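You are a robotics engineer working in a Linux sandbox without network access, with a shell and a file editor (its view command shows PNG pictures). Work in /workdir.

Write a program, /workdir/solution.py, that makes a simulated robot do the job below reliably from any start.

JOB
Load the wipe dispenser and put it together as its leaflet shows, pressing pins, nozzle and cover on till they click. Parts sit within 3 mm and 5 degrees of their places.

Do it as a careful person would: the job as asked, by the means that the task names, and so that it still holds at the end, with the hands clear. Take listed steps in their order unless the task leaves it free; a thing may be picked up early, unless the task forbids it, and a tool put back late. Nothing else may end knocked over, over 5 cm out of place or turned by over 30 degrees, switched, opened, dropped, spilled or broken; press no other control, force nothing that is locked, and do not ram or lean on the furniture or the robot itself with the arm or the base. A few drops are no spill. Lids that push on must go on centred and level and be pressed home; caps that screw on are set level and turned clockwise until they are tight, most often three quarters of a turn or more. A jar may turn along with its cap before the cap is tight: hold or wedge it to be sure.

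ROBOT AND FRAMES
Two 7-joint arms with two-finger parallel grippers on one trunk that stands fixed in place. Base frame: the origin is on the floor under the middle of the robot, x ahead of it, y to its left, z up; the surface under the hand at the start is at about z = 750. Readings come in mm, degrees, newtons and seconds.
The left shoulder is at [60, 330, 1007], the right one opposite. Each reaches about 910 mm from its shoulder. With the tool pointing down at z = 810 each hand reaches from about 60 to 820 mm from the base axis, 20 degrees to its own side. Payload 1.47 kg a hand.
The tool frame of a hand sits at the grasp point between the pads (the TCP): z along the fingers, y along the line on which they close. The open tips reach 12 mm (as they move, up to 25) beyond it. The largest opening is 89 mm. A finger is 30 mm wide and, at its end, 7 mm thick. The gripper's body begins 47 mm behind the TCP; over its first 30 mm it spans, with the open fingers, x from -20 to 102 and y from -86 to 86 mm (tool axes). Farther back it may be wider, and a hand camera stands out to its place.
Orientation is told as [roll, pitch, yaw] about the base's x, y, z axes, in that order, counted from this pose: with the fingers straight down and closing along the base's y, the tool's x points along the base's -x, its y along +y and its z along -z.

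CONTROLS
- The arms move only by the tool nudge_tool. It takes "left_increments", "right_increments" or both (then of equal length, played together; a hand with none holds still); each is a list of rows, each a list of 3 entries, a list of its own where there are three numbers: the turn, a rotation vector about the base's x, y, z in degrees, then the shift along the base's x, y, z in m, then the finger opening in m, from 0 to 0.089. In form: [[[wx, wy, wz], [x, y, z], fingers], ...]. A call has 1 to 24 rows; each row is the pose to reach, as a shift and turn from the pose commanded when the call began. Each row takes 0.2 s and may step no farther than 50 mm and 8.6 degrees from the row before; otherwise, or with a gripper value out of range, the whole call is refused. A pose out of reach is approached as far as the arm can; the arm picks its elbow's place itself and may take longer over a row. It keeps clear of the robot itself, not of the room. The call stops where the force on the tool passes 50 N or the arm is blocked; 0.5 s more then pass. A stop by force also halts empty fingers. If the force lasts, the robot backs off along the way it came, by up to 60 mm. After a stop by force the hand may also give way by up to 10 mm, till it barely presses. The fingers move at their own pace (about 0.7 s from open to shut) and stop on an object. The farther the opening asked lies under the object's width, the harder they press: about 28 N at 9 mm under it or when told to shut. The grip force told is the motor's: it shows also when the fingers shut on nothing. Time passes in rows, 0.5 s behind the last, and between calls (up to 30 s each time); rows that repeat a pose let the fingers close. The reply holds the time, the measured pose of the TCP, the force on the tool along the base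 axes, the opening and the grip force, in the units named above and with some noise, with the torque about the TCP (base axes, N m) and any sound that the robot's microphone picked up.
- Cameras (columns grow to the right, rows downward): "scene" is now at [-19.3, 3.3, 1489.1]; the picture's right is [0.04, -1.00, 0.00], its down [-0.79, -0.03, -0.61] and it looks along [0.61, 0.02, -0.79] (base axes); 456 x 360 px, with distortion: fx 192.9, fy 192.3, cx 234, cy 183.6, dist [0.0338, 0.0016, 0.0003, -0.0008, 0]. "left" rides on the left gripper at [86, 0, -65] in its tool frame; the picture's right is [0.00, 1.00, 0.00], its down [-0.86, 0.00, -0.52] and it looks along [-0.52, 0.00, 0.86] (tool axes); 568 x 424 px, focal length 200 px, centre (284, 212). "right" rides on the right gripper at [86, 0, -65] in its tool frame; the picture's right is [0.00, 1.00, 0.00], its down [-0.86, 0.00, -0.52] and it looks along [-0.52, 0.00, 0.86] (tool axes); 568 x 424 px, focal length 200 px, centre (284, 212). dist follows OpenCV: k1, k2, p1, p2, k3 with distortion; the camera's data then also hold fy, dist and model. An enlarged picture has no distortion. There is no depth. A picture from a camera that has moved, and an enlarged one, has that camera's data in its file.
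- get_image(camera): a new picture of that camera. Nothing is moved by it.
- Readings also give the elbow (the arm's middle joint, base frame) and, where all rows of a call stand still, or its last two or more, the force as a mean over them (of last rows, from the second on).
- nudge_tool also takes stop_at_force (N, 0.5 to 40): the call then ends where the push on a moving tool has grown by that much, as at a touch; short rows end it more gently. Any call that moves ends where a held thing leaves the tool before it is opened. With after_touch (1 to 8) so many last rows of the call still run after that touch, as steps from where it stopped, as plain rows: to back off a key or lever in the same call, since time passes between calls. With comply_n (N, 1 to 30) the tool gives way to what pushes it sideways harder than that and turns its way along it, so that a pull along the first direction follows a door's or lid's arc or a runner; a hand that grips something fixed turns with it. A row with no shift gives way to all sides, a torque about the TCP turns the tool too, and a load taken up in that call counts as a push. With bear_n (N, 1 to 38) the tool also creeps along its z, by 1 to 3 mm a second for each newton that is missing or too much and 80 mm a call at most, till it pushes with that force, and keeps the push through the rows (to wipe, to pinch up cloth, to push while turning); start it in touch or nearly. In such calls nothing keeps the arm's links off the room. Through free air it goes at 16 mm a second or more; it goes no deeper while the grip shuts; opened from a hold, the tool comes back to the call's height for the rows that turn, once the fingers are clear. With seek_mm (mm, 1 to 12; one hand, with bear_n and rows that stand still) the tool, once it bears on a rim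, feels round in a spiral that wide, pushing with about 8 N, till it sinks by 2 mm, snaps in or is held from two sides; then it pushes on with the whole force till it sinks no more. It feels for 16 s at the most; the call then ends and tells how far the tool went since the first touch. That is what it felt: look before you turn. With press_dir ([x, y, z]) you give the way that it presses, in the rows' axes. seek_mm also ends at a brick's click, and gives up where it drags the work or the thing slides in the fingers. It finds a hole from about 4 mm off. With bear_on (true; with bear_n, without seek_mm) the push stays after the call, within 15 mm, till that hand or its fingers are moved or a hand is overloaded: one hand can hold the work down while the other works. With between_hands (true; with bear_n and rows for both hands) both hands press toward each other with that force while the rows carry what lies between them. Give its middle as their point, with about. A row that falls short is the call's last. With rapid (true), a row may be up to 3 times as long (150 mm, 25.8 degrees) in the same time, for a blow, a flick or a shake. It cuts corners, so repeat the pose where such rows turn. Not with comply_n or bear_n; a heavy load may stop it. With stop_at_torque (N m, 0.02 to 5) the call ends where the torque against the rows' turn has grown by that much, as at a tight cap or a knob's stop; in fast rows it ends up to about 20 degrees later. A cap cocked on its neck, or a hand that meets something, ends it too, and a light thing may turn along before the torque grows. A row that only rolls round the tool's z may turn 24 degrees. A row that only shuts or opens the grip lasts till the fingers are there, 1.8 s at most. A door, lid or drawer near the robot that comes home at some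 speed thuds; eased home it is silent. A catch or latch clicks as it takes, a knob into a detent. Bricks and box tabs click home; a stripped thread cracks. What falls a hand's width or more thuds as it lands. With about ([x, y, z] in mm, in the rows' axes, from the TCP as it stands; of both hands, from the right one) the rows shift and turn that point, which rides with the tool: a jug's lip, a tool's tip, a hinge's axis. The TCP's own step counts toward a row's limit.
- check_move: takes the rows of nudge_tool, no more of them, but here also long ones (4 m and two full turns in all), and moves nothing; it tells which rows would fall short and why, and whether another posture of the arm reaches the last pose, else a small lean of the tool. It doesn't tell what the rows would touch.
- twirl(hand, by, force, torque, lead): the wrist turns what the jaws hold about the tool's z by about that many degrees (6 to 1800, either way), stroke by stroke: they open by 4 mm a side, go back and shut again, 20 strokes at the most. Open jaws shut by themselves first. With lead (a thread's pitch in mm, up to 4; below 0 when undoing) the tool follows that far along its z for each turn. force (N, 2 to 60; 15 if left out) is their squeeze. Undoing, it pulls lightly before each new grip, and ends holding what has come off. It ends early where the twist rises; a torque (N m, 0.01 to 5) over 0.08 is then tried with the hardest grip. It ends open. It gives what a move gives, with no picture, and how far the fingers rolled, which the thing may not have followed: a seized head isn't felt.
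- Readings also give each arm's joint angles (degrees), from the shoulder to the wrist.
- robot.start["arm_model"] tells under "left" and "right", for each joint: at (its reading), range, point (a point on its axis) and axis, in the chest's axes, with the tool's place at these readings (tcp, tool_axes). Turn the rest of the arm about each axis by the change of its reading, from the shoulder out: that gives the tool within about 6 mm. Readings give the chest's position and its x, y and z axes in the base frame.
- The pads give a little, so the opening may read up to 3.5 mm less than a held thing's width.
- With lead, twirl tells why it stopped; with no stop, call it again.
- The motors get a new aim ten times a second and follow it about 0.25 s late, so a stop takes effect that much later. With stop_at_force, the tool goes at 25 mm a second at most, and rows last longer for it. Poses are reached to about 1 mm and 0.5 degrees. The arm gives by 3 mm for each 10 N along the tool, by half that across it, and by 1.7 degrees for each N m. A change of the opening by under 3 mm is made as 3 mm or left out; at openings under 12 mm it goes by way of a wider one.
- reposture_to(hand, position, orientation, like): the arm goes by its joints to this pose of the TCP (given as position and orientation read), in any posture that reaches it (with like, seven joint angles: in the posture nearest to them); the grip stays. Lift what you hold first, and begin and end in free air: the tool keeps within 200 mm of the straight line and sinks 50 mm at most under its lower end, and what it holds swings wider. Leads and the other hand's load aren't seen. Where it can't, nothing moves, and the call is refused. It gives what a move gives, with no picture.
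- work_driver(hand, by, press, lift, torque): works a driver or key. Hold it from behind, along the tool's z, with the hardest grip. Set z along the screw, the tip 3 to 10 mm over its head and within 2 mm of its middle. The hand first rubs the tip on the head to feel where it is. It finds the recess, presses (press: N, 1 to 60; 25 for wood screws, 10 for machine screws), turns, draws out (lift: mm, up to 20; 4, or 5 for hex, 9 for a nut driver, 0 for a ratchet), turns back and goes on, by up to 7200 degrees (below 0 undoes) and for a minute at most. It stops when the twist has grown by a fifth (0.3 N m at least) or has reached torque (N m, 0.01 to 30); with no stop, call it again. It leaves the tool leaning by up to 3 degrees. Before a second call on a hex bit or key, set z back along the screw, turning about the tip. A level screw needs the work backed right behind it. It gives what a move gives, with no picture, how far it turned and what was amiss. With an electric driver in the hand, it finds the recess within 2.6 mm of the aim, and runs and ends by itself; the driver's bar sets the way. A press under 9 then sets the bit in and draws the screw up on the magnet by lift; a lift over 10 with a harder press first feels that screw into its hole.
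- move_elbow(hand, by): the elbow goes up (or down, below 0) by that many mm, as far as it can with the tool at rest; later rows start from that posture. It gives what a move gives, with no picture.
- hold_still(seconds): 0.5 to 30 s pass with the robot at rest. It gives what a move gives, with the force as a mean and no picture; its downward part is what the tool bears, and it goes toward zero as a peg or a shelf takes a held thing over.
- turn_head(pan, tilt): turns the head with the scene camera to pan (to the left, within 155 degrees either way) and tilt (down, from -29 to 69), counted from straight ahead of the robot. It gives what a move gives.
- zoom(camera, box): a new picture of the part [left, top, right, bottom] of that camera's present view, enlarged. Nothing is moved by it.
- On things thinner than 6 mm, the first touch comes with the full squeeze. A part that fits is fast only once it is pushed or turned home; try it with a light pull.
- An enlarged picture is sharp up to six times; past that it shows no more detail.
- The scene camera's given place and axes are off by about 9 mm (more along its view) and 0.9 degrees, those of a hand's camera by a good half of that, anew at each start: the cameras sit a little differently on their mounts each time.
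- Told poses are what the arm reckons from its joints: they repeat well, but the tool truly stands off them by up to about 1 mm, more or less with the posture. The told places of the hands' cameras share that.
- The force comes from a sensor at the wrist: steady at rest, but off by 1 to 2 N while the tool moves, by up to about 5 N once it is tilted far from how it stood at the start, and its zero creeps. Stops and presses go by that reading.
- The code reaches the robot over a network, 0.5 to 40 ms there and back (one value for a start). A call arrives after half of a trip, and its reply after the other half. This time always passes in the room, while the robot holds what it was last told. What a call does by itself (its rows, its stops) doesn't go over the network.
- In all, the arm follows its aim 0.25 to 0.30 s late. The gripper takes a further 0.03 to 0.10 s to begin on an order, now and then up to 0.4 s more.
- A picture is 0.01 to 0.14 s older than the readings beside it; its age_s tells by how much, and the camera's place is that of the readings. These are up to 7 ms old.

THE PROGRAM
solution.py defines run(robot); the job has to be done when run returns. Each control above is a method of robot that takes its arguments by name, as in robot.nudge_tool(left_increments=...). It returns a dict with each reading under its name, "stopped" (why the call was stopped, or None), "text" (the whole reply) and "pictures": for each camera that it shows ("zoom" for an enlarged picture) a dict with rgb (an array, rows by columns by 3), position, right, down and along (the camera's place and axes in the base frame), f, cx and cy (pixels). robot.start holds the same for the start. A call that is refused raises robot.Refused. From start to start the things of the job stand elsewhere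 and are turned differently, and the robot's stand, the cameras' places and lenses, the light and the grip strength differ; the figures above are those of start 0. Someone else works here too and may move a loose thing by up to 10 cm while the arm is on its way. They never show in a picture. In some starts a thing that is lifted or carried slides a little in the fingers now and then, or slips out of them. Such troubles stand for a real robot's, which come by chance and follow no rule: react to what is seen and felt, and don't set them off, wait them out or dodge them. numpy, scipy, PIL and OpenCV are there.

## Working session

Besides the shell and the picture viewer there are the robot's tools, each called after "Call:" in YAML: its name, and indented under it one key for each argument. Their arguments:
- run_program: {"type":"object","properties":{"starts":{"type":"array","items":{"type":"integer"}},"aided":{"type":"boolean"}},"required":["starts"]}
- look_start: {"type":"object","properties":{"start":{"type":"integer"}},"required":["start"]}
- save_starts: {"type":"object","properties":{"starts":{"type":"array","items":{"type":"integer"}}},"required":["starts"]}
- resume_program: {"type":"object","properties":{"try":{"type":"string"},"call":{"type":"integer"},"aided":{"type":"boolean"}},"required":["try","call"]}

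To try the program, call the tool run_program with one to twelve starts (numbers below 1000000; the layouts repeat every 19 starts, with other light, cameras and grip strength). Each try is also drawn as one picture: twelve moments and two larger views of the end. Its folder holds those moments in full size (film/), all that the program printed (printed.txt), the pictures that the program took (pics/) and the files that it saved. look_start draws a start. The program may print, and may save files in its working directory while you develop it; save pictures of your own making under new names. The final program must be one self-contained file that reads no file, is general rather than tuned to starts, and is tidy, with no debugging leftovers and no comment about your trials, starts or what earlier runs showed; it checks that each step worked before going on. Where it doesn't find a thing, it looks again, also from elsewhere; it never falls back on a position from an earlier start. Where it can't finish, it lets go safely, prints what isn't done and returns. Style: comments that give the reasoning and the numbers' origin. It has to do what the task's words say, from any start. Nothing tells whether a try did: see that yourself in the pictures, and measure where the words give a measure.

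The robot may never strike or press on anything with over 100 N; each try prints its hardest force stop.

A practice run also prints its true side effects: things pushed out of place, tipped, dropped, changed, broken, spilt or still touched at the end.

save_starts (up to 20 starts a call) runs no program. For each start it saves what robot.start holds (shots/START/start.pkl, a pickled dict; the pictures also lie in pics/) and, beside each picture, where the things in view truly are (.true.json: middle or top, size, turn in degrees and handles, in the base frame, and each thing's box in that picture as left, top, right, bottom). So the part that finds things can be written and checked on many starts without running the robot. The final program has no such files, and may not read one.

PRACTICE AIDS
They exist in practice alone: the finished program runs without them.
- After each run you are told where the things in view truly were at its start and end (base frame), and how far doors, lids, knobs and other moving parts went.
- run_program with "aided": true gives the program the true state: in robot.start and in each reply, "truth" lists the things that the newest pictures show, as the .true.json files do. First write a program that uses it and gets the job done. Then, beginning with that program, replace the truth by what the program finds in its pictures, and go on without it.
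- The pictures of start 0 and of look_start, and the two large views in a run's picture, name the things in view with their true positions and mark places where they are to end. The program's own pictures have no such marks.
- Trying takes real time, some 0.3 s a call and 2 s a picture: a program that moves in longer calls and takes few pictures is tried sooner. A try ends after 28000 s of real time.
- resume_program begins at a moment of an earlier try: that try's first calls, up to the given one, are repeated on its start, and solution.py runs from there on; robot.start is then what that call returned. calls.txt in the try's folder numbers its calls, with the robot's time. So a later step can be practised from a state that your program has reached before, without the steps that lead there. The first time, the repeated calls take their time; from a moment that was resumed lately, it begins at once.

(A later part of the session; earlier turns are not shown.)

```bash
cd /workdir && cat src/a_base.py src/b_shapes.py
```

```text
"""Loads and assembles the wipe dispenser in the order of its leaflet:
pad, two refills, weight plate, two windows, lid, four pins, nozzle, cover.

Every part goes through the same cycle: find it by colour, fit its model to the
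edges in enlarged pictures, plan a grasp that is free at both ends, measure how
it lies in the hand, set it in by touch, and look whether it sits.
Units are mm, degrees and N; poses are 4x4 matrices in the base frame.
"""
import copy
import itertools
import re
from functools import cached_property, lru_cache

import cv2
import numpy as np
from scipy.spatial import ConvexHull
from scipy.spatial.transform import Rotation


class Retry(Exception):
    """A step went wrong in a way that a fresh look and a new try may mend."""


class Slipped(Retry):
    """The part that a hand carried is no longer in it."""


# ---------------------------------------------------------------- poses

UP = np.array([0.0, 0.0, 1.0])


def pose(at=(0, 0, 0), roll=0, pitch=0, yaw=0):
    out = np.eye(4)
    out[:3, :3] = Rotation.from_euler('xyz', [roll, pitch, yaw], degrees=True).as_matrix()
    out[:3, 3] = at
    return out


def apply(T, points):
    return np.asarray(points, float) @ T[:3, :3].T + T[:3, 3]


def inverse(T):
    return np.linalg.inv(T)


def moved(T, shift=(0, 0, 0), turn=(0, 0, 0)):
    """T shifted along, and turned in place about, the base's axes (turn: rotation vector)."""
    out = T.copy()
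    out[:3, :3] = Rotation.from_rotvec(np.radians(turn)).as_matrix() @ T[:3, :3]
    out[:3, 3] += shift
    return out


def offset(A, B):
    """The shift and turn for which moved(A, shift, turn) is B."""
    turn = Rotation.from_matrix(B[:3, :3] @ A[:3, :3].T).as_rotvec(degrees=True)
    return B[:3, 3] - A[:3, 3], turn


def raised(T, height):
    return moved(T, height * UP)


def norm(v):
    return float(np.linalg.norm(v))


def angle(u, v):
    return float(np.degrees(np.arccos(np.clip(np.dot(u, v) / norm(u) / norm(v), -1, 1))))


def heading(v):
    return float(np.degrees(np.arctan2(v[1], v[0])))


def levelled(T, height):
    return pose((*T[:2, 3], height), yaw=heading(T[:3, 0]))


DOWN = pose(pitch=180)  # the tool's axes at the told orientation [0, 0, 0]


# ---------------------------------------------------------------- shapes

def outline(length, width, radius=0.0, at=(0, 0), z=0.0):
    """Corners of a level rounded rectangle, counter-clockwise; a circle at the largest radius."""
    points = []
    for k, (sx, sy) in enumerate(((1, 1), (-1, 1), (-1, -1), (1, -1))):
        for a in np.radians(90 * k + np.linspace(0, 90, 11 if radius else 1)):
            points.append((at[0] + sx * (length / 2 - radius) + radius * np.cos(a),
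                           at[1] + sy * (width / 2 - radius) + radius * np.sin(a), z))
    points = np.array(points)
    return points[np.linalg.norm(points - np.roll(points, 1, 0), axis=1) > 1e-6]


def circle(diameter, z, at=(0, 0)):
    return outline(diameter, diameter, diameter / 2, at, z)


def along_edge(a, b, spacing):
    """Evenly spread samples of the edge a-b: points, directions and the length of each."""
    length = norm(b - a)
    n = int(np.ceil(length / spacing))
    return (a + np.outer((np.arange(n) + 0.5) / n, b - a),
            np.tile((b - a) / length, (n, 1)), np.full(n, length / n))


class Block:
    """An upright prism with rounded corners; foot and top are chamfers as (inward, upward)."""

    def __init__(self, length, width, low, high, radius=0.0, at=(0, 0), foot=(0, 0), top=(0, 0)):
        self.centre = np.array([at[0], at[1], (low + high) / 2])
        self.half = np.array([length, width, high - low]) / 2
        self.radius = radius
        self.levels = {(foot[0], low), (0, low + foot[1]), (0, high - top[1]), (top[0], high)}

    @cached_property
    def hull(self):
        return ConvexHull(np.vstack([
            outline(*(2 * self.half[:2] - 2 * inset), max(self.radius - inset, 0), self.centre, z)
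            for inset, z in sorted(self.levels)]))

    @cached_property
    def planes(self):
        return np.unique(self.hull.equations.round(6), axis=0)

    def edges(self, spacing):
        """Samples of all edges, each with the normals of the two faces that meet there."""
        hull = self.hull
        for i, (corners, others) in enumerate(zip(hull.simplices, hull.neighbors)):
            for k, j in enumerate(others):
                n0, n1 = hull.equations[i, :3], hull.equations[j, :3]
                if i < j and n0 @ n1 < 0.9999:
                    p, t, w = along_edge(*hull.points[np.delete(corners, k)], spacing)
                    yield p, t, w, np.tile(n0, (len(p), 1)), np.tile(n1, (len(p), 1))

    def distance(self, points):
        """Signed distance of points from the block, leaving the chamfers aside."""
        q = np.abs(points - self.centre) - self.half
        a, b = q[..., 0] + self.radius, q[..., 1] + self.radius
        side = (np.hypot(np.maximum(a, 0), np.maximum(b, 0))
                + np.minimum(np.maximum(a, b), 0) - self.radius)
        return (np.hypot(np.maximum(side, 0), np.maximum(q[..., 2], 0))
                + np.minimum(np.maximum(side, q[..., 2]), 0))

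    def crossing(self, eye, points, grow):
        """Where the rays from eye (0) through points (1) enter the block; inf if they miss."""
        normals, d = self.planes[:, :3], self.planes[:, 3] - grow
        rate = (points - eye) @ normals.T
        rate[np.abs(rate) < 1e-9] = 1e-9
        t = -(normals @ eye + d) / rate
        enter = np.where(rate < 0, t, 0).max(1)
        return np.where(enter < np.where(rate > 0, t, np.inf).min(1), enter, np.inf)

    def skin(self, spacing):
        """Points all over the block's faces."""
        axes = [np.linspace(-h, h, int(np.ceil(2 * h / spacing)) + 1) for h in self.half]
        grid = np.stack(np.meshgrid(*axes), -1).reshape(-1, 3)
        grid = grid[(np.abs(grid) > self.half - 1e-6).any(1)]
        if self.radius:
            beyond = np.maximum(np.abs(grid[:, :2]) - self.half[:2] + self.radius, 0)
            length = np.maximum(np.linalg.norm(beyond, axis=1, keepdims=True), self.radius)
            grid[:, :2] -= np.sign(grid[:, :2]) * beyond * (1 - self.radius / length)
        return self.centre + grid


def disc(diameter, low, high, **chamfers):
    return Block(diameter, diameter, low, high, diameter / 2, **chamfers)


class Shape:
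    """A rigid thing made of blocks, with its origin under its middle and x along its length.

    tint: its colour as (log R/G, log B/G).  rims: outlines on upward faces that show as
    edges, such as holes."""

    def __init__(self, name, blocks, tint=None, rims=(), round_=False, outlined=True):
        self.name, self.blocks, self.tint, self.rims = name, blocks, tint, rims
        self.round, self.outlined = round_, outlined
        low = np.min([b.centre - b.half for b in blocks], 0)
        high = np.max([b.centre + b.half for b in blocks], 0)
        self.middle, self.size = (low + high) / 2, high - low
        self.span = norm(self.size) / 2
        self.strain = np.eye(3)

    def squashed(self, direction, share):
        """The shape as it looks when pressed to that share of its width along a direction."""
        shape = copy.copy(self)
        shape.strain = np.eye(3) - (1 - share) * np.outer(direction, direction)
        return shape

    @cached_property
    def samples(self):
        """Points, directions, lengths and face normals of the edges, and which are rims."""
        spacing = self.span / 30
        rows = [e for b in self.blocks for e in b.edges(spacing)] if self.outlined else []
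        count = sum(len(e[0]) for e in rows)
        for rim in self.rims:
            for a, b in zip(rim, np.roll(rim, -1, 0)):
                p, t, w = along_edge(a, b, spacing)
                rows.append((p, t, w, np.tile(UP, (len(p), 1)), np.tile(-UP, (len(p), 1))))
        columns = [np.concatenate(c) for c in zip(*rows)]
        return (*columns, np.arange(len(columns[0])) >= count)

    @cached_property
    def surface(self):
        """Points strewn evenly over the outer faces, and their normals."""
        triangles = np.vstack([b.hull.points[b.hull.simplices] for b in self.blocks])
        normals = np.vstack([b.hull.equations[:, :3] for b in self.blocks])
        areas = np.linalg.norm(np.cross(*(triangles[:, 1:] - triangles[:, :1]).swapaxes(0, 1)), axis=1)
        dice = np.random.default_rng(0)
        some = dice.choice(len(areas), 240, p=areas / areas.sum())
        points = np.einsum('ij,ijk->ik', dice.dirichlet((1, 1, 1), len(some)), triangles[some])
        outer = self.distance(np.eye(4), points + 2 * normals[some]) > 0
        return points[outer], normals[some][outer]

    @cached_property
    def skin(self):
        return np.vstack([b.skin(self.span / 8) for b in self.blocks])

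    def distance(self, T, points):
        local = apply(inverse(T), points)
        return np.min([b.distance(local) for b in self.blocks], 0)

    def crossing(self, T, eye, points, grow):
        back = inverse(T)
        eye, points = apply(back, eye), apply(back, points)
        return np.min([b.crossing(eye, points, grow) for b in self.blocks], 0)


# The kit. Sizes and tints were measured in enlarged pictures of a calibrated hand camera.
SIGNS = ((1, 1), (1, -1), (-1, 1), (-1, -1))
HOLES = [(75 * sx, 29 * sy) for sx, sy in SIGNS]
CASE_FLOOR, CASE_TOP, LID_TOP, COLLAR_TOP = 12, 72, 78, 88  # over the case's underside
GROOVE = 36.5  # from the case's middle to that of a window's groove


def wall_rim(side):
    """The top face of one half of the case: an end wall and two stubs with their grooves."""
    outer = outline(168, 84, 10, z=CASE_TOP)
    outer = outer[outer[:, 0] > 0]
    stub = [(24, 42), (24, 38.8), (28, 38.8), (28, 34.2), (24, 34.2), (24, 31), (66, 31)]
    inner = [(x, y, CASE_TOP) for x, y in stub + [(x, -y) for x, y in stub[::-1]]]
    return np.vstack([outer[np.argsort(np.arctan2(outer[:, 1], outer[:, 0]))], inner]) * (side, 1, 1)


CASE = Shape('case', [Block(168, 84, 0, CASE_FLOOR, 10)]
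             + [Block(18, 84, 0, CASE_TOP, 8.9, (75 * s, 0)) for s in (1, -1)]
             + [Block(51, 11, 0, CASE_TOP, 0, (49.5 * sx, 36.5 * sy)) for sx, sy in SIGNS],
             (-0.02, 0.47), [wall_rim(1), wall_rim(-1)] + [circle(7.6, CASE_TOP, h) for h in HOLES],
             outlined=False)
PAD = Shape('moisture pad', [Block(127, 57, 0, 10, 1.5, foot=(1, 1), top=(1, 1))], (-0.70, 0.45))
REFILL = Shape('wipe refill', [Block(123, 55, 0, 16)], (-0.06, 0.10))
PLATE = Shape('weight plate', [Block(124, 56, 0, 3, 6), Block(68, 24, 3, 14, 12)], (-0.07, 0.14),
              [outline(124, 56, 6, z=3), outline(68, 24, 12, z=14), outline(58, 14, 7, z=14)],
              outlined=False)  # its sides mirror the board
WINDOW = Shape('side window', [Block(55, 4, 0, 59, 0.7, foot=(0.6, 0.6), top=(0.6, 0.6))],
               (-0.19, 0.06))
LID = Shape('lid', [Block(168, 84, 6, 12, 10), disc(48, 12, 22, top=(1, 1))]
            + [Block(8, 61, 0, 6, 0, (61.5 * s, 0), foot=(2.5, 3)) for s in (1, -1)],
            (0.03, -0.01), [circle(8.4, 12, h) for h in HOLES])
# A pin stands on its tip: 16 mm of shank under 11 mm of head.
PIN = Shape('corner pin', [disc(7.2, 0, 16, foot=(1.2, 1.8)), disc(16, 16, 27, top=(1.3, 2))],
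            (0.0, 0.65), round_=True)
NOZZLE = Shape('nozzle', [disc(31, 0, 8, foot=(1.5, 1.5)), disc(38, 8, 17, top=(1, 1))],
               (-0.81, 0.04), [circle(6, 17)], round_=True)
COVER = Shape('nozzle cover', [disc(48, 0, 14, top=(2, 2)), disc(18, 14, 26, top=(2, 2))],
              (0.01, 0.49), round_=True)
SLABS = (PAD, REFILL, WINDOW)

# Fixtures of the parts board, in its frame: origin in the middle of its top, x as the case's.
BOARD_THICKNESS = 12
BOARD = Shape('board', [Block(800, 320, -BOARD_THICKNESS, 0)])
CASE_ON_BOARD = pose((0, 45, 0))
RACK = Shape('pin rack', [Block(160, 26, 0, 17)])
RACK_ON_BOARD = pose((225, -5, 0))
WINDOWS_ON_BOARD = [pose((x, 0, 0), yaw=90) for x in (-326, -366)]
STANDS = Shape('stands', [Block(72, 40, 0, 12, 0, (-346, 0)), Block(100, 46, 0, 8, 0, (-215, 105))])
# The leaflet leans back by 20 degrees from a line 10 mm behind the board.
LEAFLET = Shape('leaflet', [Block(420, 100, 0, 285, 0, (0, 50))], (0.03, 0))
LEAFLET_ON_BOARD = pose((-40, 168, -BOARD_THICKNESS), roll=-20)
# Kept out of: the packs and bottles behind the board, and the walls to either side.
CLUTTER = Shape('clutter', [Block(1600, 300, -20, 70, 0, (0, 345)), Block(1600, 300, -20, 260, 0, (0, 450)),
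                            Block(200, 2000, -800, 1200, 0, (720, 0)),
                            Block(200, 2000, -800, 1200, 0, (-760, 0))])
TABLE_TOP = 750
TABLE = Shape('table', [Block(3000, 3000, -100, 0)])
SHOULDER = Shape('shoulder', [disc(170, -400, 340)])  # with the upper arm standing on it


def tip_reach(opening):
    """How far the fingertips lie beyond the TCP: they swing on 55 mm links (felt on the board)."""
    return np.sqrt(55 ** 2 - (opening / 2 - 9) ** 2) - 29.7


@lru_cache(maxsize=None)
def fingers(opening):
    """The moving parts of the gripper in the tool frame, as the other hand's camera shows them."""
    tip, y = tip_reach(opening), opening / 2
    blocks = []
    for s in (1, -1):
        for length, inner, outer, low, high in ((30, 0, 7, -40, 0), (16, 7, 14, -45, -8),
                                                (29, 3, 19, -58, -40), (14, 14, 32, -70, -50),
                                                (14, 30, 52 - max(y - 30, 0) * 0.7, -86, -62)):
            blocks.append(Block(length, outer - inner, tip + low, tip + high, 0,
                                (0, s * (y + (inner + outer) / 2))))
    return Shape('fingers', blocks)


# Palm, its upper part, the box on its back, camera, camera stalk, flange and wrist.
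PALM = Shape('palm', [Block(48, 104, -85, -47, 0, (4, 0)), Block(68, 104, -155, -85, 0, (1, 0)),
                      Block(26, 30, -122, -78, 0, (-44, 0)), Block(35, 26, -102, -65, 0, (90, 0)),
                      Block(45, 12, -130, -88, 0, (55, 0)), Block(80, 80, -290, -155)])


@lru_cache(maxsize=None)
def finger_points(opening):
    blocks = fingers(opening).blocks
    points = np.vstack([b.skin(5 if i % 5 < 2 else 10) for i, b in enumerate(blocks)])
    # The pads' corners are rounded by 3 mm.
    corner = (np.abs(points[:, 0]) > 14.9) & (points[:, 2] > tip_reach(opening) - 0.1)
    points[corner] -= 0.9 * np.column_stack(
        [np.sign(points[corner, 0]), np.zeros(corner.sum()), np.ones(corner.sum())])
    return points


PALM_POINTS = np.vstack([b.skin(20 if b.centre[2] < -110 else 10) for b in PALM.blocks])
```

```bash
cd /workdir && cat src/c_vision.py src/d_arm.py
```

```text
# ---------------------------------------------------------------- pictures and model fits

PICTURE = np.array([568, 424])
MOUNT = pose((86, 0, -65), roll=-31.15, yaw=90)  # a hand camera (right, down, along) as told
SHADE = 0.35  # weight of brightness beside tint: shadows change the former, hardly the latter
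GRAIN = 1.5  # grey levels by which neighbouring pixels differ even after smoothing


def colours(rgb):
    """Per pixel (log R/G, log B/G, weighted log brightness); +4 calms the grain in the dark."""
    x = rgb.astype(np.float32) + 4
    return np.dstack([np.log(x[..., 0] / x[..., 1]), np.log(x[..., 2] / x[..., 1]),
                      SHADE * np.log(x.mean(2))])


def pick_pixels(image, uv):
    """Interpolated values at picture coordinates, which count from the picture's corner."""
    uv = (uv - 0.5).astype(np.float32)
    return cv2.remap(image, uv[..., 0], uv[..., 1], cv2.INTER_LINEAR,
                     borderMode=cv2.BORDER_REPLICATE)


class Shot:
    """One picture of a hand camera; `screens` are the (shape, pose) pairs that may hide things.

    The camera's place is reckoned from the told tool pose, so that what is measured in
    the picture shares the small errors of the poses to which the arm is then sent."""

    def __init__(self, picture, arm, screens=()):
        self.rgb = cv2.GaussianBlur(picture['rgb'].astype(np.float32), (0, 0), 0.7)
        self.f, self.centre = picture['f'], np.array([picture['cx'], picture['cy']])
        self.arm, self.tool, self.screens = arm, arm.tool, list(screens)

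    @property
    def camera(self):
        return self.tool @ self.arm.mount

    @cached_property
    def colours(self):
        return colours(self.rgb)

    def project(self, points):
        local = apply(inverse(self.camera), points)
        depth = np.maximum(local[..., 2], 1.0)
        return self.centre + self.f * local[..., :2] / depth[..., None], depth

    def inside(self, uv, border=4):
        return ((uv > border) & (uv < np.array(self.rgb.shape[1::-1]) - border)).all(-1)

    def hidden(self, points, others=(), grow=1.0):
        out = np.zeros(len(points), bool)
        for shape, T in [*self.screens, *others]:
            out |= shape.crossing(T, self.camera[:3, 3], points, grow) < 1
        return out


class Edges:
    """The edges that a shape at a pose should show in a shot: its outline and its rims."""

    def __init__(self, shot, shape, T, others=()):
        self.shot, self.shape = shot, shape
        p, t, length, n0, n1, rim = shape.samples
        eye = shot.camera[:3, 3]
        sight = apply(inverse(T), eye) - p
        f0, f1 = (n0 * sight).sum(1), (n1 * sight).sum(1)
        keep = np.flatnonzero(np.where(rim, f0 > 0.2 * np.linalg.norm(sight, axis=1), f0 * f1 < 0))
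        keep = keep[shot.inside(shot.project(apply(T, p[keep]))[0])]
        world = apply(T, p[keep])
        own = shape.crossing(T, eye, world, -0.1)
        keep = keep[np.where(rim[keep], own > 1, np.isinf(own)) & ~shot.hidden(world, others)]
        self.local, self.rim, self.length = p[keep] @ shape.strain, rim[keep], length[keep]
        self.world = apply(T, self.local)
        self.uv, depth = shot.project(self.world)
        self.scale = shot.f / depth  # pixels per mm
        way = shot.project(apply(T, self.local + 0.5 * t[keep]))[0] - self.uv
        self.length = self.length * np.linalg.norm(way, axis=1) / (0.5 * self.scale)
        normal = way[:, ::-1] * (1, -1) / (np.linalg.norm(way, axis=1, keepdims=True) + 1e-9)
        outward = np.abs(f1[keep, None]) * n0[keep] + np.abs(f0[keep, None]) * n1[keep]
        outward /= np.linalg.norm(outward, axis=1, keepdims=True) + 1e-9
        out = shot.project(apply(T, self.local + 0.5 * outward))[0] - self.uv
        self.normal = normal * np.where((normal * out).sum(1) < 0, -1, 1)[:, None]

    def strength(self, inner, outer):
        """How much a step from colour inner to outer looks like one of these edges.

        An outline has the part's tint on its inner side; a rim is any step in brightness."""
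        rim = self.rim.reshape((-1,) + (1,) * (inner.ndim - 2))
        off_in, off_out = (np.linalg.norm(c[..., :2] - self.shape.tint, axis=-1) for c in (inner, outer))
        slack = 0.12 + 0.4 * norm(self.shape.tint)
        gate = np.clip(2 - off_in / slack, 0.1, 1) * np.clip(1 + (off_out - off_in) / 0.08, 0.1, 1)
        step = np.linalg.norm(outer - inner, axis=-1)
        return np.where(rim, step, step * gate)

    def search(self, reach):
        """For each sample the way (pixels along its normal) to the edge, and that edge's strength."""
        wide = np.maximum(reach * self.scale, 2.0)
        steps = np.arange(-int(wide.max()) - 4, int(wide.max()) + 5, dtype=float)
        uv = self.uv[:, None] + steps[:, None] * self.normal[:, None]
        aside = 1.2 * self.normal[:, None, ::-1] * (1, -1)
        rgb = sum(pick_pixels(self.shot.rgb, uv + k * aside) for k in (-1, 0, 1)) / 3
        c = colours(rgb)
        grain = GRAIN / (4 + (rgb[:, :-4] + rgb[:, 4:]).mean(2) / 2)
        strength = np.maximum(self.strength(c[:, :-4], c[:, 4:]) - grain, 0) + 1e-4
        place = steps[2:-2]
        best = np.argmax(np.sqrt(strength) * np.exp(-0.5 * (place / wide[:, None]) ** 2)
                         * (np.abs(place) <= wide[:, None]), 1)
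        # Logarithms draw a blurred edge toward its dark side, so its exact place is
        # taken from the plain colour step, by a parabola through the steepest slope.
        rows = np.arange(len(best))
        way = rgb[rows, best + 4] - rgb[rows, best]
        slope = np.einsum('ijk,ik->ij', rgb[:, 3:-1] - rgb[:, 1:-3], way)
        near = np.clip(best[:, None] + np.arange(-1, 2), 1, len(place) - 2)
        peak = near[rows, np.argmax(slope[rows[:, None], near], 1)]
        a, b, d = (slope[rows, peak + k] for k in (-1, 0, 1))
        fine = np.clip(0.5 * (a - d) / np.minimum(a - 2 * b + d, -1e-6), -1, 1)
        return place[peak] + fine, strength[rows, best]

    def sensitivity(self, origin):
        """Pixels along the normals per mm of shift and per degree of turn about origin."""
        R = self.shot.camera[:3, :3]
        ray = (self.uv - self.shot.centre) / self.shot.f
        push = (np.column_stack([self.normal, -(self.normal * ray).sum(1)]) @ R.T) * self.scale[:, None]
        return np.hstack([push, np.radians(np.cross(self.world - origin, push))])

    def best_shift(self, reach):
        """The shift across the view, up to reach, that lays the most samples on edges."""
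        scale = float(np.median(self.scale))
        stride = max(scale * reach / 14, 1.0)
        soft = cv2.GaussianBlur(self.shot.colours, (0, 0), 0.7 * stride)
        line = np.arange(-reach * scale, reach * scale + 1, stride)
        grid = np.stack(np.meshgrid(line, line), -1).reshape(-1, 2)
        uv, step = self.uv[:, None] + grid, (1 + stride) * self.normal[:, None]
        strength = self.strength(pick_pixels(soft, uv - step), pick_pixels(soft, uv + step))
        best = grid[np.argmax(self.length @ np.sqrt(np.minimum(strength, 0.4)))]
        return self.shot.camera[:3, :2] @ best / scale


EDGE_MIN = 0.025  # colour steps under this are the pattern of the wood
FREE = (30, 30, 30, 30, 30, 30)  # how far a pose may be off: mm along, degrees about x, y, z


def weigh(edges, gap, strength, reach):
    """Weights that mute faint edges and those much farther off than the search expects.

    Neighbouring samples err alike, so a quarter span of edge counts as one measurement."""
    tolerance = np.maximum(0.35 * reach * edges.scale, 0.7)
    return (4 * edges.length / edges.shape.span * np.clip(strength / EDGE_MIN - 0.7, 0, 1)
            / (1 + (gap / tolerance) ** 2) ** 2 / tolerance ** 2)


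def fit(shape, T, shots, slack=FREE, others=(), reach=3.0, shift=0.0, axes=np.eye(3)):
    """Moves the pose T till the shape's edges lie on those in the shots.

    slack tells, along and about `axes`, how far T may be off; reach is the first search
    width at the edges, after a coarse shift of up to `shift`. Returns the pose and the
    share of the visible edges that then lie on a real one."""
    first = T
    frame = np.kron(np.eye(2), axes)
    prior = frame @ np.diag(1 / np.square(np.array(slack, float))) @ frame.T
    if shift:
        edges = Edges(shots[0], shape, T, others)
        if len(edges.uv) < 8:
            return T, 0.0
        way = edges.best_shift(shift)
        sight = apply(T, shape.middle) - shots[0].camera[:3, 3]
        if slack[2] < 3 and axes[2, 2] > 0.99:  # a thing of known height slides along the view
            way -= sight * way[2] / sight[2]
        first = T = moved(T, way)
    for width in np.geomspace(reach, 0.6, 8):
        origin = apply(T, shape.middle)
        gone = np.r_[origin - apply(first, shape.middle), offset(first, T)[1]]
        H, g = prior.copy(), -prior @ gone
        if shape.round:  # its spin can't be seen
            H[3:, 3:] += 10 * np.outer(T[:3, 2], T[:3, 2])
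        for shot in shots:
            edges = Edges(shot, shape, T, others)
            if len(edges.uv) >= 8:
                gap, strength = edges.search(width)
                J, w = edges.sensitivity(origin), weigh(edges, gap, strength, width)
                H += J.T @ (w[:, None] * J)
                g += J.T @ (w * gap)
        step = np.linalg.solve(H, g)
        T = moved(T, turn=step[3:])
        T[:3, 3] += origin + step[:3] - apply(T, shape.middle)
    return T, min(support(shape, T, shot, others, 0.5 * len(shots)) for shot in shots)


def support(shape, T, shot, others, within):
    """The share of the shape's visible edges that the shot shows `within` so many mm, or a pixel.

    One view fits to 0.5 mm; each further one disagrees with it by about as much again."""
    edges = Edges(shot, shape, T, others)
    if edges.length.sum() < 1.2 * shape.span:  # too little of it is in sight to tell
        return 0.0
    gap, strength = edges.search(within + 0.4)
    good = (np.abs(gap) < np.maximum(within * edges.scale, 1.0)) & (strength > EDGE_MIN)
    return float(edges.length[good].sum() / edges.length.sum())


def calibrate(arm, views):
    """Finds how the camera sits on its mount from (shot, pose of the case fitted in it) pairs.

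    With the right mount all views agree on one upright pose of the case. Returns that pose
    and the remaining scatter in mm."""
    marks = []
    for shot, T in views:
        edges = Edges(shot, CASE, T)
        gap, strength = edges.search(0.6)
        marks.append((shot, edges, edges.uv + gap[:, None] * edges.normal,
                      np.sqrt(weigh(edges, gap, strength, 0.6))))
    start = arm.mount
    mean = np.mean([T[:3, 3] for _, T in views], 0)
    yaw = heading(views[0][1][:3, 0])

    def misses(x):
        arm.mount = start @ moved(np.eye(4), x[:3], x[3:6])
        case = pose(mean + x[6:9], yaw=yaw + x[9])
        return np.concatenate([w * ((shot.project(apply(case, e.local))[0] - uv) * e.normal).sum(1)
                               for shot, e, uv, w in marks] + [x[:3] / 10, x[3:6]])

    x = np.zeros(10)
    for _ in range(4):
        r = misses(x)
        J = np.transpose([(misses(x + 1e-3 * d) - r) / 1e-3 for d in np.eye(10)])
        x -= np.linalg.lstsq(J, r, rcond=None)[0]
    r = misses(x)
    scatter = np.sqrt(r @ r / sum((w * e.scale) @ (w * e.scale) for _, e, _, w in marks))
    return pose(mean + x[6:9], yaw=yaw + x[9]), float(scatter)


# ---------------------------------------------------------------- arms

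class Chain:
    """An arm's joints, for planning. Plans keep the third joint at 0, and so the elbow up."""

    EASY = np.array([20.0, 10, 0, 100, 0, 70, 0])
    # Inside these the arm keeps off the head, is not stretched, and has its wrist bent.
    # Near the last joint's end (175) the robot would swing its elbow far out instead.
    LOW = np.array([-100, -100, -100, 35, -100, 15, -158])
    HIGH = np.array([80, 100, 100, 177, 100, 160, 158])

    def __init__(self, start, side):
        model = start['arm_model'][side]
        chest, self.tool = np.eye(4), np.eye(4)
        chest[:3] = np.transpose([*start['chest axes'], start['chest position']])
        self.tool[:3] = np.transpose([*model['tool_axes'], model['tcp']])
        self.tool = chest @ self.tool
        self.at, self.points = np.array(model['at']), apply(chest, model['point'])
        self.axes = np.array(model['axis']) @ chest[:3, :3].T
        self.axes /= np.linalg.norm(self.axes, axis=1, keepdims=True)
        self.skew = np.array([np.cross(np.eye(3), axis) for axis in self.axes])
        self.shoulder = self.points[0]

    def place(self, joints):
        """The tool's pose, and a point on each joint's axis with its direction."""
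        a = np.radians(joints - self.at)[:, None, None]
        steps = np.tile(np.eye(4), (7, 1, 1))
        steps[:, :3, :3] += np.sin(a) * self.skew + (1 - np.cos(a)) * self.skew @ self.skew
        steps[:, :3, 3] = self.points - np.einsum('ijk,ik->ij', steps[:, :3, :3], self.points)
        frames = np.array(list(itertools.accumulate(steps, np.matmul)))
        turned = [np.einsum('ijk,ik->ij', frames[:, :3, :3], v) for v in (self.points, self.axes)]
        return frames[-1] @ self.tool, turned[0] + frames[:, :3, 3], turned[1]

    def solve(self, T, near=None):
        """The joints that give the tool pose T, by damped Newton steps; None if there are none."""
        joints = self.EASY.copy() if near is None else np.array(near, float)
        free = [0, 1, 3, 4, 5, 6]
        if near is None:  # face the target, and roll the tool about right
            tool, _, axes = self.place(joints)
            joints[0] += axes[0, 2] * (heading(T[:3, 3] - self.shoulder)
                                       - heading(tool[:3, 3] - self.shoulder))
            tool, _, axes = self.place(joints)
            joints[6] = offset(tool, T)[1] @ axes[6]
        for _ in range(25):
            tool, points, axes = self.place(joints)
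            shift, turn = offset(tool, T)
            if norm(shift) < 0.2 and norm(turn) < 0.1:
                return (joints + 180) % 360 - 180 if near is None else joints
            J = np.vstack([np.cross(axes, tool[:3, 3] - points).T / 300, axes.T])[:, free]
            error = np.r_[np.degrees(shift / 300), turn]
            step = np.linalg.solve(J.T @ J + 1e-4 * np.eye(6), J.T @ error)
            joints[free] += step * min(1, 25 / np.abs(step).max())
            if joints[3] < 15:  # the elbow is straight, and still the arm is too short
                break
        return None

    def ease(self, joints):
        """Degrees that the joints stay inside their comfortable range; below 0 outside it."""
        return -99.0 if joints is None else np.minimum(joints - self.LOW, self.HIGH - joints).min()

    def links(self, joints):
        """Points along the forearm and the wrist."""
        points = self.place(joints)[1]
        return np.vstack([np.linspace(points[3], points[4], 7), np.linspace(points[4], points[6], 3)])


def line(A, B, step=40.0):
    """Poses from A (left out) to B, within a row's limits of 50 mm and 8.6 degrees."""
    shift, turn = offset(A, B)
    n = int(np.ceil(max(norm(shift) / step, norm(turn) / 8, 0.01)))
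    return [moved(A, shift * k / n, turn * k / n) for k in range(1, n + 1)]


class Arm:
    """Moves, readings and pictures of one arm. `aim` follows the pose that is commanded."""

    def __init__(self, robot, side):
        self.robot, self.side = robot, side
        self.chain = Chain(robot.start, side)
        self.focal = robot.start['pictures'][side]['f']
        self.mount = MOUNT
        self.held, self.grasp = None, None  # the part between the fingers, and how it was taken
        self.taken = None  # the part's pose in the tool frame when the fingers had shut
        self.clicks = 0
        outward = np.sign(self.chain.shoulder[1])
        self.rest = pose((350, outward * 350, 1040), yaw=outward * 60) @ DOWN  # out of the other's way
        self.note(robot.start)
        self.aim, self.order = self.tool, min(self.opening, 89)

    def note(self, reply):
        def reading(name):
            return reply.get(f'{self.side}_{name}')

        self.tool = pose(reading('position'), *reading('orientation')) @ DOWN
        self.force = np.array(reading('mean force') or reading('wrist_force'))
        self.opening, self.squeeze = reading('grip_width'), reading('gripper_force')
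        self.joints = np.array(reading('joint angles'))
        self.stopped = reply['stopped']
        self.text = reply['text']  #DEV
        self.clicks += bool(re.search('heard:.*(snap|click)', reply['text']))

    def watch(self):
        """Fingers that have lost their part close to the opening that was asked."""
        if self.held and (self.opening < self.order + 1 or 'left the tool' in (self.stopped or '')):
            raise Slipped(f'the {self.held.shape.name} slipped out of the fingers')

    def play(self, poses, **options):
        """Moves through the poses. Returns False if the robot stopped on the way."""
        for first in range(0, len(poses), 22):  # 22 rows of 8 degrees stay under half a turn
            batch = poses[first:first + 22]
            rows = [[turn.tolist(), (shift / 1000).tolist(), self.order / 1000]
                    for shift, turn in (offset(self.aim, T) for T in batch)]
            self.note(self.robot.nudge_tool(**{f'{self.side}_increments': rows}, **options))
            self.aim = self.tool if self.stopped else batch[-1]
            trace(self, len(rows), options)  #DEV
            self.watch()
            if self.stopped:
                return False
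        return True

    def follow(self, poses):
        """Moves through free air and comes to rest at the last pose."""
        if not self.play(poses + [poses[-1]] * 2):
            raise Retry(f'the {self.side} arm was stopped: {self.stopped}')
        # After a stop the commanded pose is known only to half a millimetre. Each move ends
        # with a scatter of that size, so a third of what is missing is put down to the aim.
        shift, turn = offset(self.aim, self.tool)
        if norm(shift) > 4 or norm(turn) > 2.5:
            self.aim = self.tool
            log(self.text)  #DEV
            raise Retry(f'the {self.side} arm fell short by {norm(shift):.0f} mm')
        self.aim = moved(self.aim, shift / 3, turn / 3)

    def glide(self, target, step=40.0):
        self.follow(line(self.aim, target, step))

    def align(self, target, within):
        """Glides to target, and comes in anew while the tool ends more than `within` mm aside.

        The joints ignore very small steps, hence the detour."""
        self.glide(target)
        for _ in range(4):
            if norm(offset(self.tool, target)[0][:2]) <= within:
                break
            self.follow([moved(target, (1.5, 1.5, 1.5), (0.8, 0.8, 0.8))] * 2 + [target])

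    def feel(self, shift, step, force=3.0):
        """Moves by shift in rows of `step` mm till something pushes back. True at a touch.

        The robot stops 0.25 s late and the arm is as stiff as 3 N/mm, so rows of 2 mm
        (10 mm/s) add some 7 N to the force."""
        return not self.play(line(self.aim, moved(self.aim, shift), step), stop_at_force=force)

    def grip(self, opening):
        self.order = float(np.clip(opening, 0, 89))
        self.play([self.aim] * 4)

    def swing(self, target, joints):
        """Goes to target by the joints. Unlike long runs of rows, over which the elbow wanders
        outward, this ends in the very posture that the planning assumes."""
        told = Rotation.from_matrix((target @ DOWN)[:3, :3]).as_euler('xyz', degrees=True)
        try:
            self.note(self.robot.reposture_to(hand=self.side, position=target[:3, 3].tolist(),
                                              orientation=told.tolist(), like=joints.tolist()))
        except self.robot.Refused as refusal:
            raise Retry(f'the {self.side} arm finds no way: {refusal}') from refusal
        self.aim = self.tool if self.stopped else target
        trace(self, 0, 'reposture')  #DEV
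        self.watch()
        if self.stopped:
            raise Retry(f'the {self.side} arm was stopped: {self.stopped}')

    def look(self, points=None, screens=()):
        """A picture, enlarged to just hold the points; six times is as sharp as it gets."""
        corner, size = np.zeros(2), PICTURE.astype(float)
        if points is not None:
            local = apply(inverse(self.tool @ self.mount), points)
            uv = PICTURE / 2 + self.focal * local[:, :2] / np.maximum(local[:, 2:], 1)
            low, high = np.clip([uv.min(0), uv.max(0)], 0, PICTURE)
            size = PICTURE * np.clip(max((high - low) / PICTURE), 1 / 6, 1)
            corner = np.clip((low + high - size) / 2, 0, PICTURE - size)
        reply = self.robot.zoom(camera=self.side, box=[*corner.tolist(), *(corner + size).tolist()])
        shot = Shot(reply['pictures']['zoom'], self, [(fingers(round(self.opening)), self.tool), *screens])
        keep(shot, reply)  #DEV
        return shot
```

```bash
cd /workdir && cat src/e_scene.py src/f_find.py
```

```text
# ---------------------------------------------------------------- the scene and free ways

class Part:
    """A part of the kit. Its pose is told in the frame of its holder: the case once it is
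    set in, an arm while it is carried, and the base frame (no holder) while it lies loose."""

    def __init__(self, shape, T):
        self.shape, self.local, self.holder = shape, T, None

    @property
    def pose(self):
        if self.holder is None:
            return self.local
        return (self.holder.tool if isinstance(self.holder, Arm) else self.holder.pose) @ self.local

    def put(self, T, holder=None):
        self.holder, self.local = holder, np.eye(4)
        self.local = inverse(self.pose) @ T
        self.local[:3, :3] = Rotation.from_matrix(self.local[:3, :3]).as_matrix()  # no drift in scale

    @property
    def middle(self):
        return apply(self.pose, self.shape.middle)


def gap(points, solids, most):
    """The least distance from the points to the solids, up to `most`."""
    low, high = points.min(0) - most, points.max(0) + most
    for shape, T in solids:
        middle = apply(T, shape.middle)
        if norm(np.clip(middle, low, high) - middle) < shape.span:
            most = min(most, shape.distance(T, points).min())
    return most


AMPLE = 15.0  # a gap that needs no more care


class Scene:
    """What is known of the room, and the poses and ways that are free in it."""

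    def __init__(self, arms):
        self.arms, self.board, self.parts = arms, None, []
        self.case, self.lid = None, None  # the lid once it is on
        self.active = None  # the arm that is out; the other one waits

    def loose(self, shape=None):
        return [p for p in self.parts if p.holder is None and p is not self.case
                and p.shape is (shape or p.shape)]

    def inset(self, at):
        """How far a point lies inside the board's edges."""
        return (BOARD.size[:2] / 2 - np.abs(apply(inverse(self.board), at)[:2])).min()

    def ground(self):
        if self.board is None:
            return [(TABLE, pose((0, 0, TABLE_TOP)))]
        return [(BOARD, self.board), (TABLE, raised(self.board, -BOARD_THICKNESS))]

    def things(self, but=()):
        """The parts that are not in a hand, and the fixtures on the board."""
        solids = [(p.shape, p.pose) for p in self.parts
                  if p not in but and not isinstance(p.holder, Arm)]
        if self.board is not None:
            solids += [(RACK, self.board @ RACK_ON_BOARD), (STANDS, self.board)]
        return solids

    def assembly(self):
        return [(p.shape, p.pose) for p in self.parts if self.case in (p, p.holder)]

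    def screens(self, but=()):
        """What may hide a part. The board counts as lower, to leave the parts on it their foot."""
        return self.things(but) + [(BOARD, raised(self.board, -1.5))]

    def walls(self, arm):
        """What stands around the board, and the other arm, which is parked before this one moves."""
        other = next(a for a in self.arms if a is not arm)
        T = other.rest if other is self.active else other.tool
        solids = [(SHOULDER, pose(other.chain.shoulder)), (fingers(89), T), (PALM, T)]
        if self.board is not None:
            solids += [(LEAFLET, self.board @ LEAFLET_ON_BOARD), (CLUTTER, self.board)]
        return solids

    def room(self, arm, T, joints, opening, but=(), load=None, skim=False):
        """The free room around a hand at T, less what each of its parts should keep anyway.

        The fingers are modelled closely, and with `skim` they may come as near to the level
        ground as they like; palm and links (60 mm in radius) are known less well."""
        things, ground = self.things(but) + self.walls(arm), self.ground()
        tips = apply(T, finger_points(round(opening)))
        own = [(SHOULDER, pose(arm.chain.shoulder))]
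        gaps = [gap(tips, things + own, AMPLE), gap(tips, ground, AMPLE) * (100 if skim else 1),
                gap(apply(T, PALM_POINTS), things + own + ground, AMPLE + 4) - 4,
                gap(arm.chain.links(joints), things + ground, AMPLE + 62) - 62]
        if load is not None:
            gaps.append(gap(apply(T @ load.local, load.shape.skin), things + ground, AMPLE))
        return min(gaps)

    def room_at(self, arm, T):
        """The room for the arm as it is, with its load, at T; below 0 if T is hard to reach."""
        joints = arm.chain.solve(T)
        if arm.chain.ease(joints) < 0:
            return -1.0
        return self.room(arm, T, joints, arm.order, load=arm.held)

    def travel(self, arm, target):
        """Moves the arm to target: straight if that is short and free; else up and in as far
        as needed, across by the joints, and down. Low ways come first, as a part may slip."""
        chain, goal = arm.chain, arm.chain.solve(target)
        if goal is None:
            raise Retry(f'the {arm.side} arm cannot reach that far')

        def room(T, joints):
            return self.room(arm, T, joints, arm.order, load=arm.held)

        def leg(A, B, joints):
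            """The room on a straight line, which need not be ampler than at its ends."""
            spare = AMPLE - min(room(A, joints), room(B, joints))
            return min(room(T, joints) for T in line(A, B, 20)) + spare

        if np.abs(goal - arm.joints).max() < 30 and leg(arm.aim, target, goal) > AMPLE - 1:
            return arm.glide(target)
        best, most = None, 3.0
        for height, pull in ((110, 0), (150, 0), (190, 0), (170, 60), (220, 60), (220, 140),
                             (290, 140), (290, 220)):
            vias = []
            for T in (arm.aim, target):
                inward = (chain.shoulder - T[:3, 3]) * (1, 1, 0)
                inward *= np.clip(norm(inward) - 330, 0, pull) / norm(inward)
                vias.append(moved(T, inward + max(TABLE_TOP + height - T[2, 3], 0) * UP))
            first, last = chain.solve(vias[0], arm.joints), chain.solve(vias[1], goal)
            if min(chain.ease(first), chain.ease(last)) < -10:
                continue
            steps = np.linspace(first, last, int(np.abs(last - first).max() / 5) + 6)
            least = min(leg(arm.aim, vias[0], first), leg(vias[1], target, last),
                        *(room(chain.place(q)[0], q) for q in steps))
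            if least > most:
                best, most = (vias, last), least
            if least > AMPLE - 1:
                break
        if best is None:
            raise Retry(f'no free way for the {arm.side} arm')
        (up, over), last = best
        if norm(offset(arm.aim, up)[0]) > 1:
            arm.glide(up)
        arm.swing(over, last)
        arm.glide(target)


def settle(shape, T, way, under):
    """T slid along the unit vector `way` till the shape rests on the solids under it."""
    T = moved(T, -30 * way)
    for _ in range(12):
        T = moved(T, way * gap(apply(T, shape.skin), under, 30))
    return T


def view_pose(point, distance, yaw, tilt):
    """The tool pose from which the camera sees point 12 degrees off the tool's axis, which is
    midway between the picture's edge and the fingers. At a tilt of 12 it looks straight down."""
    T = pose(pitch=tilt, yaw=yaw) @ DOWN
    T[:3, 3] = point - apply(T, MOUNT[:3, 3] + distance * pose(pitch=-12)[:3, 2])
    return T
# ---------------------------------------------------------------- finding parts

CELL = 2.0  # mm, of the map onto which pictures are laid


def grid(x, y):
    return np.stack(np.meshgrid(x, y, [0.0]), -1)[:, :, 0]


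MAP = grid(np.arange(-500, 500, CELL), np.arange(-300, 300, CELL))
TABLE_FRONT = 30  # the table's width before the board


def level(length, width, beyond=np.nan):
    """Heights over the map: 0 in a rectangle round its middle. Where they are NaN, nothing is sought."""
    return np.where((np.abs(MAP[..., :2]) < (length / 2, width / 2)).all(-1), 0, beyond)


GROUND = level(*BOARD.size[:2], -BOARD_THICKNESS) + level(1000, BOARD.size[1] + 2 * TABLE_FRONT + 16)
# The faces by which a part is spotted from above: length, width, corner radius, height, the
# range of its log brightness over the wood's, and the least score. The steel plate mirrors:
# either it is bright, or it looks like the wood and its collar is dark.
FACES = {CASE: [(168, 84, 10, 55, -1.2, 1, 0.25)], LID: [(168, 84, 10, 12, 0, 2, 0.65)],
         REFILL: [(124, 56, 1, 16, 0.1, 2, 0.7)], PAD: [(127, 57, 1, 16, -1, 1, 0.7)],
         PLATE: [(124, 56, 6, 3, -1, 2, 0.55), (68, 24, 12, 12, -3, -0.35, 0.5)],
         COVER: [(48, 48, 24, 12, -0.55, 1, 0.6)], NOZZLE: [(38, 38, 19, 10, -1.5, 1, 0.45)],
         PIN: [(16, 16, 8, 8, -3, -0.15, 0.3)], WINDOW: [(58, 56, 1, 4, -0.5, 1, 0.5)]}


@lru_cache(maxsize=None)
def stencil(length, width, radius, yaw):
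    """A filter that gives the mean over a face less half the mean over a band round it."""
    cells = int((np.hypot(length, width) / 2 + 8) / CELL)
    side = np.arange(-cells, cells + 1) * CELL
    d = Block(length, width, -99, 99, radius).distance(apply(pose(yaw=-yaw), grid(side, side)))
    face, band = d < 0, (d > 2) & (d < 8)
    return (face / face.sum() - 0.5 * band / band.sum()).astype(np.float32)


def tinted(colour, shape, behind):
    """Where colours are those of the shape rather than of what lies behind it.

    Glare and blur draw a tint toward the latter, so only nearness to that counts against it."""
    off, off_behind = (np.linalg.norm(colour[..., :2] - c, axis=-1) for c in (shape.tint, behind))
    return (off < 0.2 + 0.45 * norm(shape.tint)) & (off < 1.2 * off_behind)


def spots(shot, shape, frame, floor, known=()):
    """Places and headings, best first, where the shape's colour fills a face of its size.

    Searched is the floor, which is told in `frame`, except where known things show."""
    for length, width, radius, height, dark, bright, least in FACES[shape]:
        points = apply(frame, MAP + (height + np.nan_to_num(floor))[..., None] * UP)
        uv = shot.project(points)[0]
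        seen = shot.inside(uv) & np.isfinite(floor)
        if not (seen & (floor == 0)).any():
            return
        colour = pick_pixels(shot.colours, uv)
        wood = np.median(colour[seen & (floor == 0)], 0)
        light = (colour[..., 2] - wood[2]) / SHADE
        mask = seen & tinted(colour, shape, wood[:2]) & (light > dark) & (light < bright)
        for other, T in [*shot.screens, *known]:
            mask[mask] = np.isinf(other.crossing(T, shot.camera[:3, 3], points[mask], 2.0))
        yaws = range(0, 180, 6) if length > width else [0]
        scores = np.array([cv2.filter2D(mask.astype(np.float32), -1, stencil(length, width, radius, yaw),
                                        borderType=cv2.BORDER_CONSTANT) for yaw in yaws])
        best, turn = scores.max(0), np.take(yaws, scores.argmax(0))
        for _ in range(8):
            cell = np.unravel_index(best.argmax(), best.shape)
            if best[cell] < least:
                break
            yield points[cell], heading(frame[:3, 0]) + turn[cell]
            best[np.linalg.norm(MAP - MAP[cell], axis=-1) < max(width, length / 2)] = 0


LEVEL = (30, 30, 0.5, 0.3, 0.3, 30)  # the slack of a thing that lies flat at a known height
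TIPPED = (30, 30, 1.5, 15, 15, 30)
ASKEW = (30, 30, 10, 20, 20, 30)  # of one that has come to lie on other things
SLOTTED = (10, 10, 0.5, 5, 2, 3)  # of a window in its holder, in its own axes


def locate(scene, shape, shot, at, yaw, others):
    """The best fitting of the ways in which a part may lie on the ground where the shot shows `at`.

    Returns its pose and the support. The rarer ways have to fit better by their handicap."""
    sight = at - shot.camera[:3, 3]
    sight /= norm(sight)
    local = apply(inverse(scene.board), at)
    grounds = [scene.ground() + [(STANDS, scene.board)] * (shape is PAD)]
    if scene.inset(at) < 25 and shape.span < 45:  # it may lie low behind the board's edge
        grounds.append(scene.ground()[1:])
    if shape is PIN:  # it is spotted by its head
        ways = [(pose(pitch=90, yaw=a), LEVEL, 0) for a in range(0, 360, 30)]
        ways.append((pose(pitch=180), LEVEL, 0.05))
    else:
        flat = [pose(roll=90, yaw=yaw + a) for a in (0, 90)] if shape is WINDOW else [pose(yaw=yaw)]
        ways = [(moved(A, turn=a * UP), LEVEL, 0) for A in flat for a in ((0,) if shape.round else (0, -4, 4))]
        for axis in np.flatnonzero(np.abs(local[:2]) > BOARD.size[:2] / 2 - 0.6 * shape.span):
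            hinge = np.cross(UP, scene.board[:3, axis]) * np.sign(local[axis])  # the board's edge
            ways += [(moved(A, turn=tip * hinge), TIPPED, 0.05) for A in flat for tip in (8, 22, 36)]
    results = [(pose(at), 0.0)]
    for (A, slack, handicap), under in itertools.product(ways, grounds):
        T = moved(A, at - apply(A, shape.middle + 6 * (shape is PIN) * UP))
        T, share = fit(shape, settle(shape, T, sight, under), [shot], slack, others, shift=5 + shape.span / 8)
        if slack is TIPPED:
            T, share = fit(shape, settle(shape, T, sight, under), [shot], slack, others)
        # It can't be inside the board, or in the air before the table.
        if (gap(apply(T, shape.skin), scene.ground(), 0) > -3.5
                and apply(inverse(scene.board) @ T, shape.middle)[1] > -BOARD.size[1] / 2 - TABLE_FRONT - 3):
            results.append((T, share - handicap))
    return max(results, key=lambda result: result[1])


class Evidence:
    """What a shot tells, on a coarse grid, about a shape whose pose is unknown."""

    STRIDE = 3

    def __init__(self, shot, shape, solids):
        self.shot, camera = shot, shot.camera
        uv = grid(*(np.arange(self.STRIDE / 2, n, self.STRIDE) for n in PICTURE))[..., :2]
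        rays = np.dstack([(uv - shot.centre) / shot.f, np.ones(uv.shape[:2])]).reshape(-1, 3)
        solids = [*shot.screens, *solids]
        depths = np.array([s.crossing(T, camera[:3, 3], apply(camera, rays), 0) for s, T in solids])
        nearest, self.depth = depths.argmin(0), depths.min(0).reshape(uv.shape[:2])
        colour = pick_pixels(shot.colours, uv).reshape(-1, 3)
        wood = np.median(colour[np.array([s in (BOARD, TABLE) for s, _ in solids])[nearest], :2], 0)
        behind = np.array([s.tint or wood for s, _ in solids])[nearest]
        # Before a thing of the same colour, the shape's colour proves next to nothing.
        proof = np.where(np.linalg.norm(behind - shape.tint, axis=1) < 0.15, 0.15, 1)
        self.gain = np.where(tinted(colour, shape, behind), proof, -1).reshape(uv.shape[:2])

    def at(self, points):
        """1 for points that show in the shape's colour, -1 in another, 0 for hidden ones."""
        uv, depth = self.shot.project(points)
        column, row = np.moveaxis(np.clip(uv, 0, PICTURE - 3).astype(int) // self.STRIDE, -1, 0)
        return self.gain[row, column] * (self.shot.inside(uv) & (depth < self.depth[row, column] + 1))


def swarm(shape, shots, solids, centre):
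    """Poses, best first, in which the shape covers most of what has its colour in all the shots.

    Searched is every turn and every place within 150 mm of centre and 110 mm over the table.
    The best of many random poses each climb on by random steps that get smaller."""
    views, dice = [Evidence(shot, shape, solids) for shot in shots], np.random.default_rng(0)
    points, normals = shape.surface[0] - shape.middle, shape.surface[1]

    def score(middles, turns):
        world, total = middles[:, None] + points @ turns.swapaxes(1, 2), 0
        for view in views:
            sight = view.shot.camera[:3, 3] - middles
            sight = np.einsum('ij,ijk->ik', sight / np.linalg.norm(sight, axis=1, keepdims=True), turns)
            total = total + (view.at(world) * np.maximum(sight @ normals.T, 0)).sum(1)
        return total

    middles = (*centre[:2], TABLE_TOP) + dice.uniform((-150, -150, 0), (150, 150, 110), (300000, 3))
    middles = middles[np.argsort(-sum(view.at(middles) for view in views))[:int(60 * shape.span)]]
    turns = Rotation.from_quat(dice.normal(size=(len(middles), 4))).as_matrix()
    best = np.argsort(-score(middles, turns))[:60]
    middles, turns = middles[best], turns[best]
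    for size in np.geomspace(0.3, 0.02, 16):  # of the span, and in radians
        steps = dice.normal(0, size, (len(middles), 30, 6)) * (dice.random((len(middles), 30, 6)) < 0.6)
        steps[:, 0] = 0
        middles = (middles[:, None] + 0.7 * shape.span * steps[..., :3]).reshape(-1, 3)
        turns = Rotation.from_rotvec(steps[..., 3:].reshape(-1, 3)).as_matrix() @ np.repeat(turns, 30, 0)
        scores = score(middles, turns).reshape(-1, 30)
        order = np.argsort(-scores.max(1))[:max(len(scores) - 3, 20)]
        best = 30 * order + scores.argmax(1)[order]
        middles, turns = middles[best], turns[best]
    for middle, turn in zip(middles, turns):
        T = np.eye(4)
        T[:3] = np.column_stack([turn, middle - turn @ shape.middle])
        yield T


def discover(scene, shape, shots, centre):
    """The pose of a part that may lie anyhow near centre, from shots of several sides, and its support."""
    others = scene.screens()
    solids = scene.things() + scene.ground() + [(LEAFLET, scene.board @ LEAFLET_ON_BOARD)]
    best = (None, 0.0)
    for T in swarm(shape, shots, solids, centre):
        T = fit(shape, T, shots, ASKEW, others, 2 + shape.span / 15)[0]
        share = np.median([support(shape, T, shot, others, 1.0) for shot in shots])
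        if share > best[1] and -3.5 < gap(apply(T, shape.skin), solids, 9) < 5:  # it rests on something
            best = (T, share)
        if best[1] > 0.92:
            break
    T = best[0]
    if shape in SLABS and T is not None and T[2, 2] < 0:  # both its sides are alike
        best = (T @ pose(shape.middle * 2, roll=180), best[1])
    return best
```

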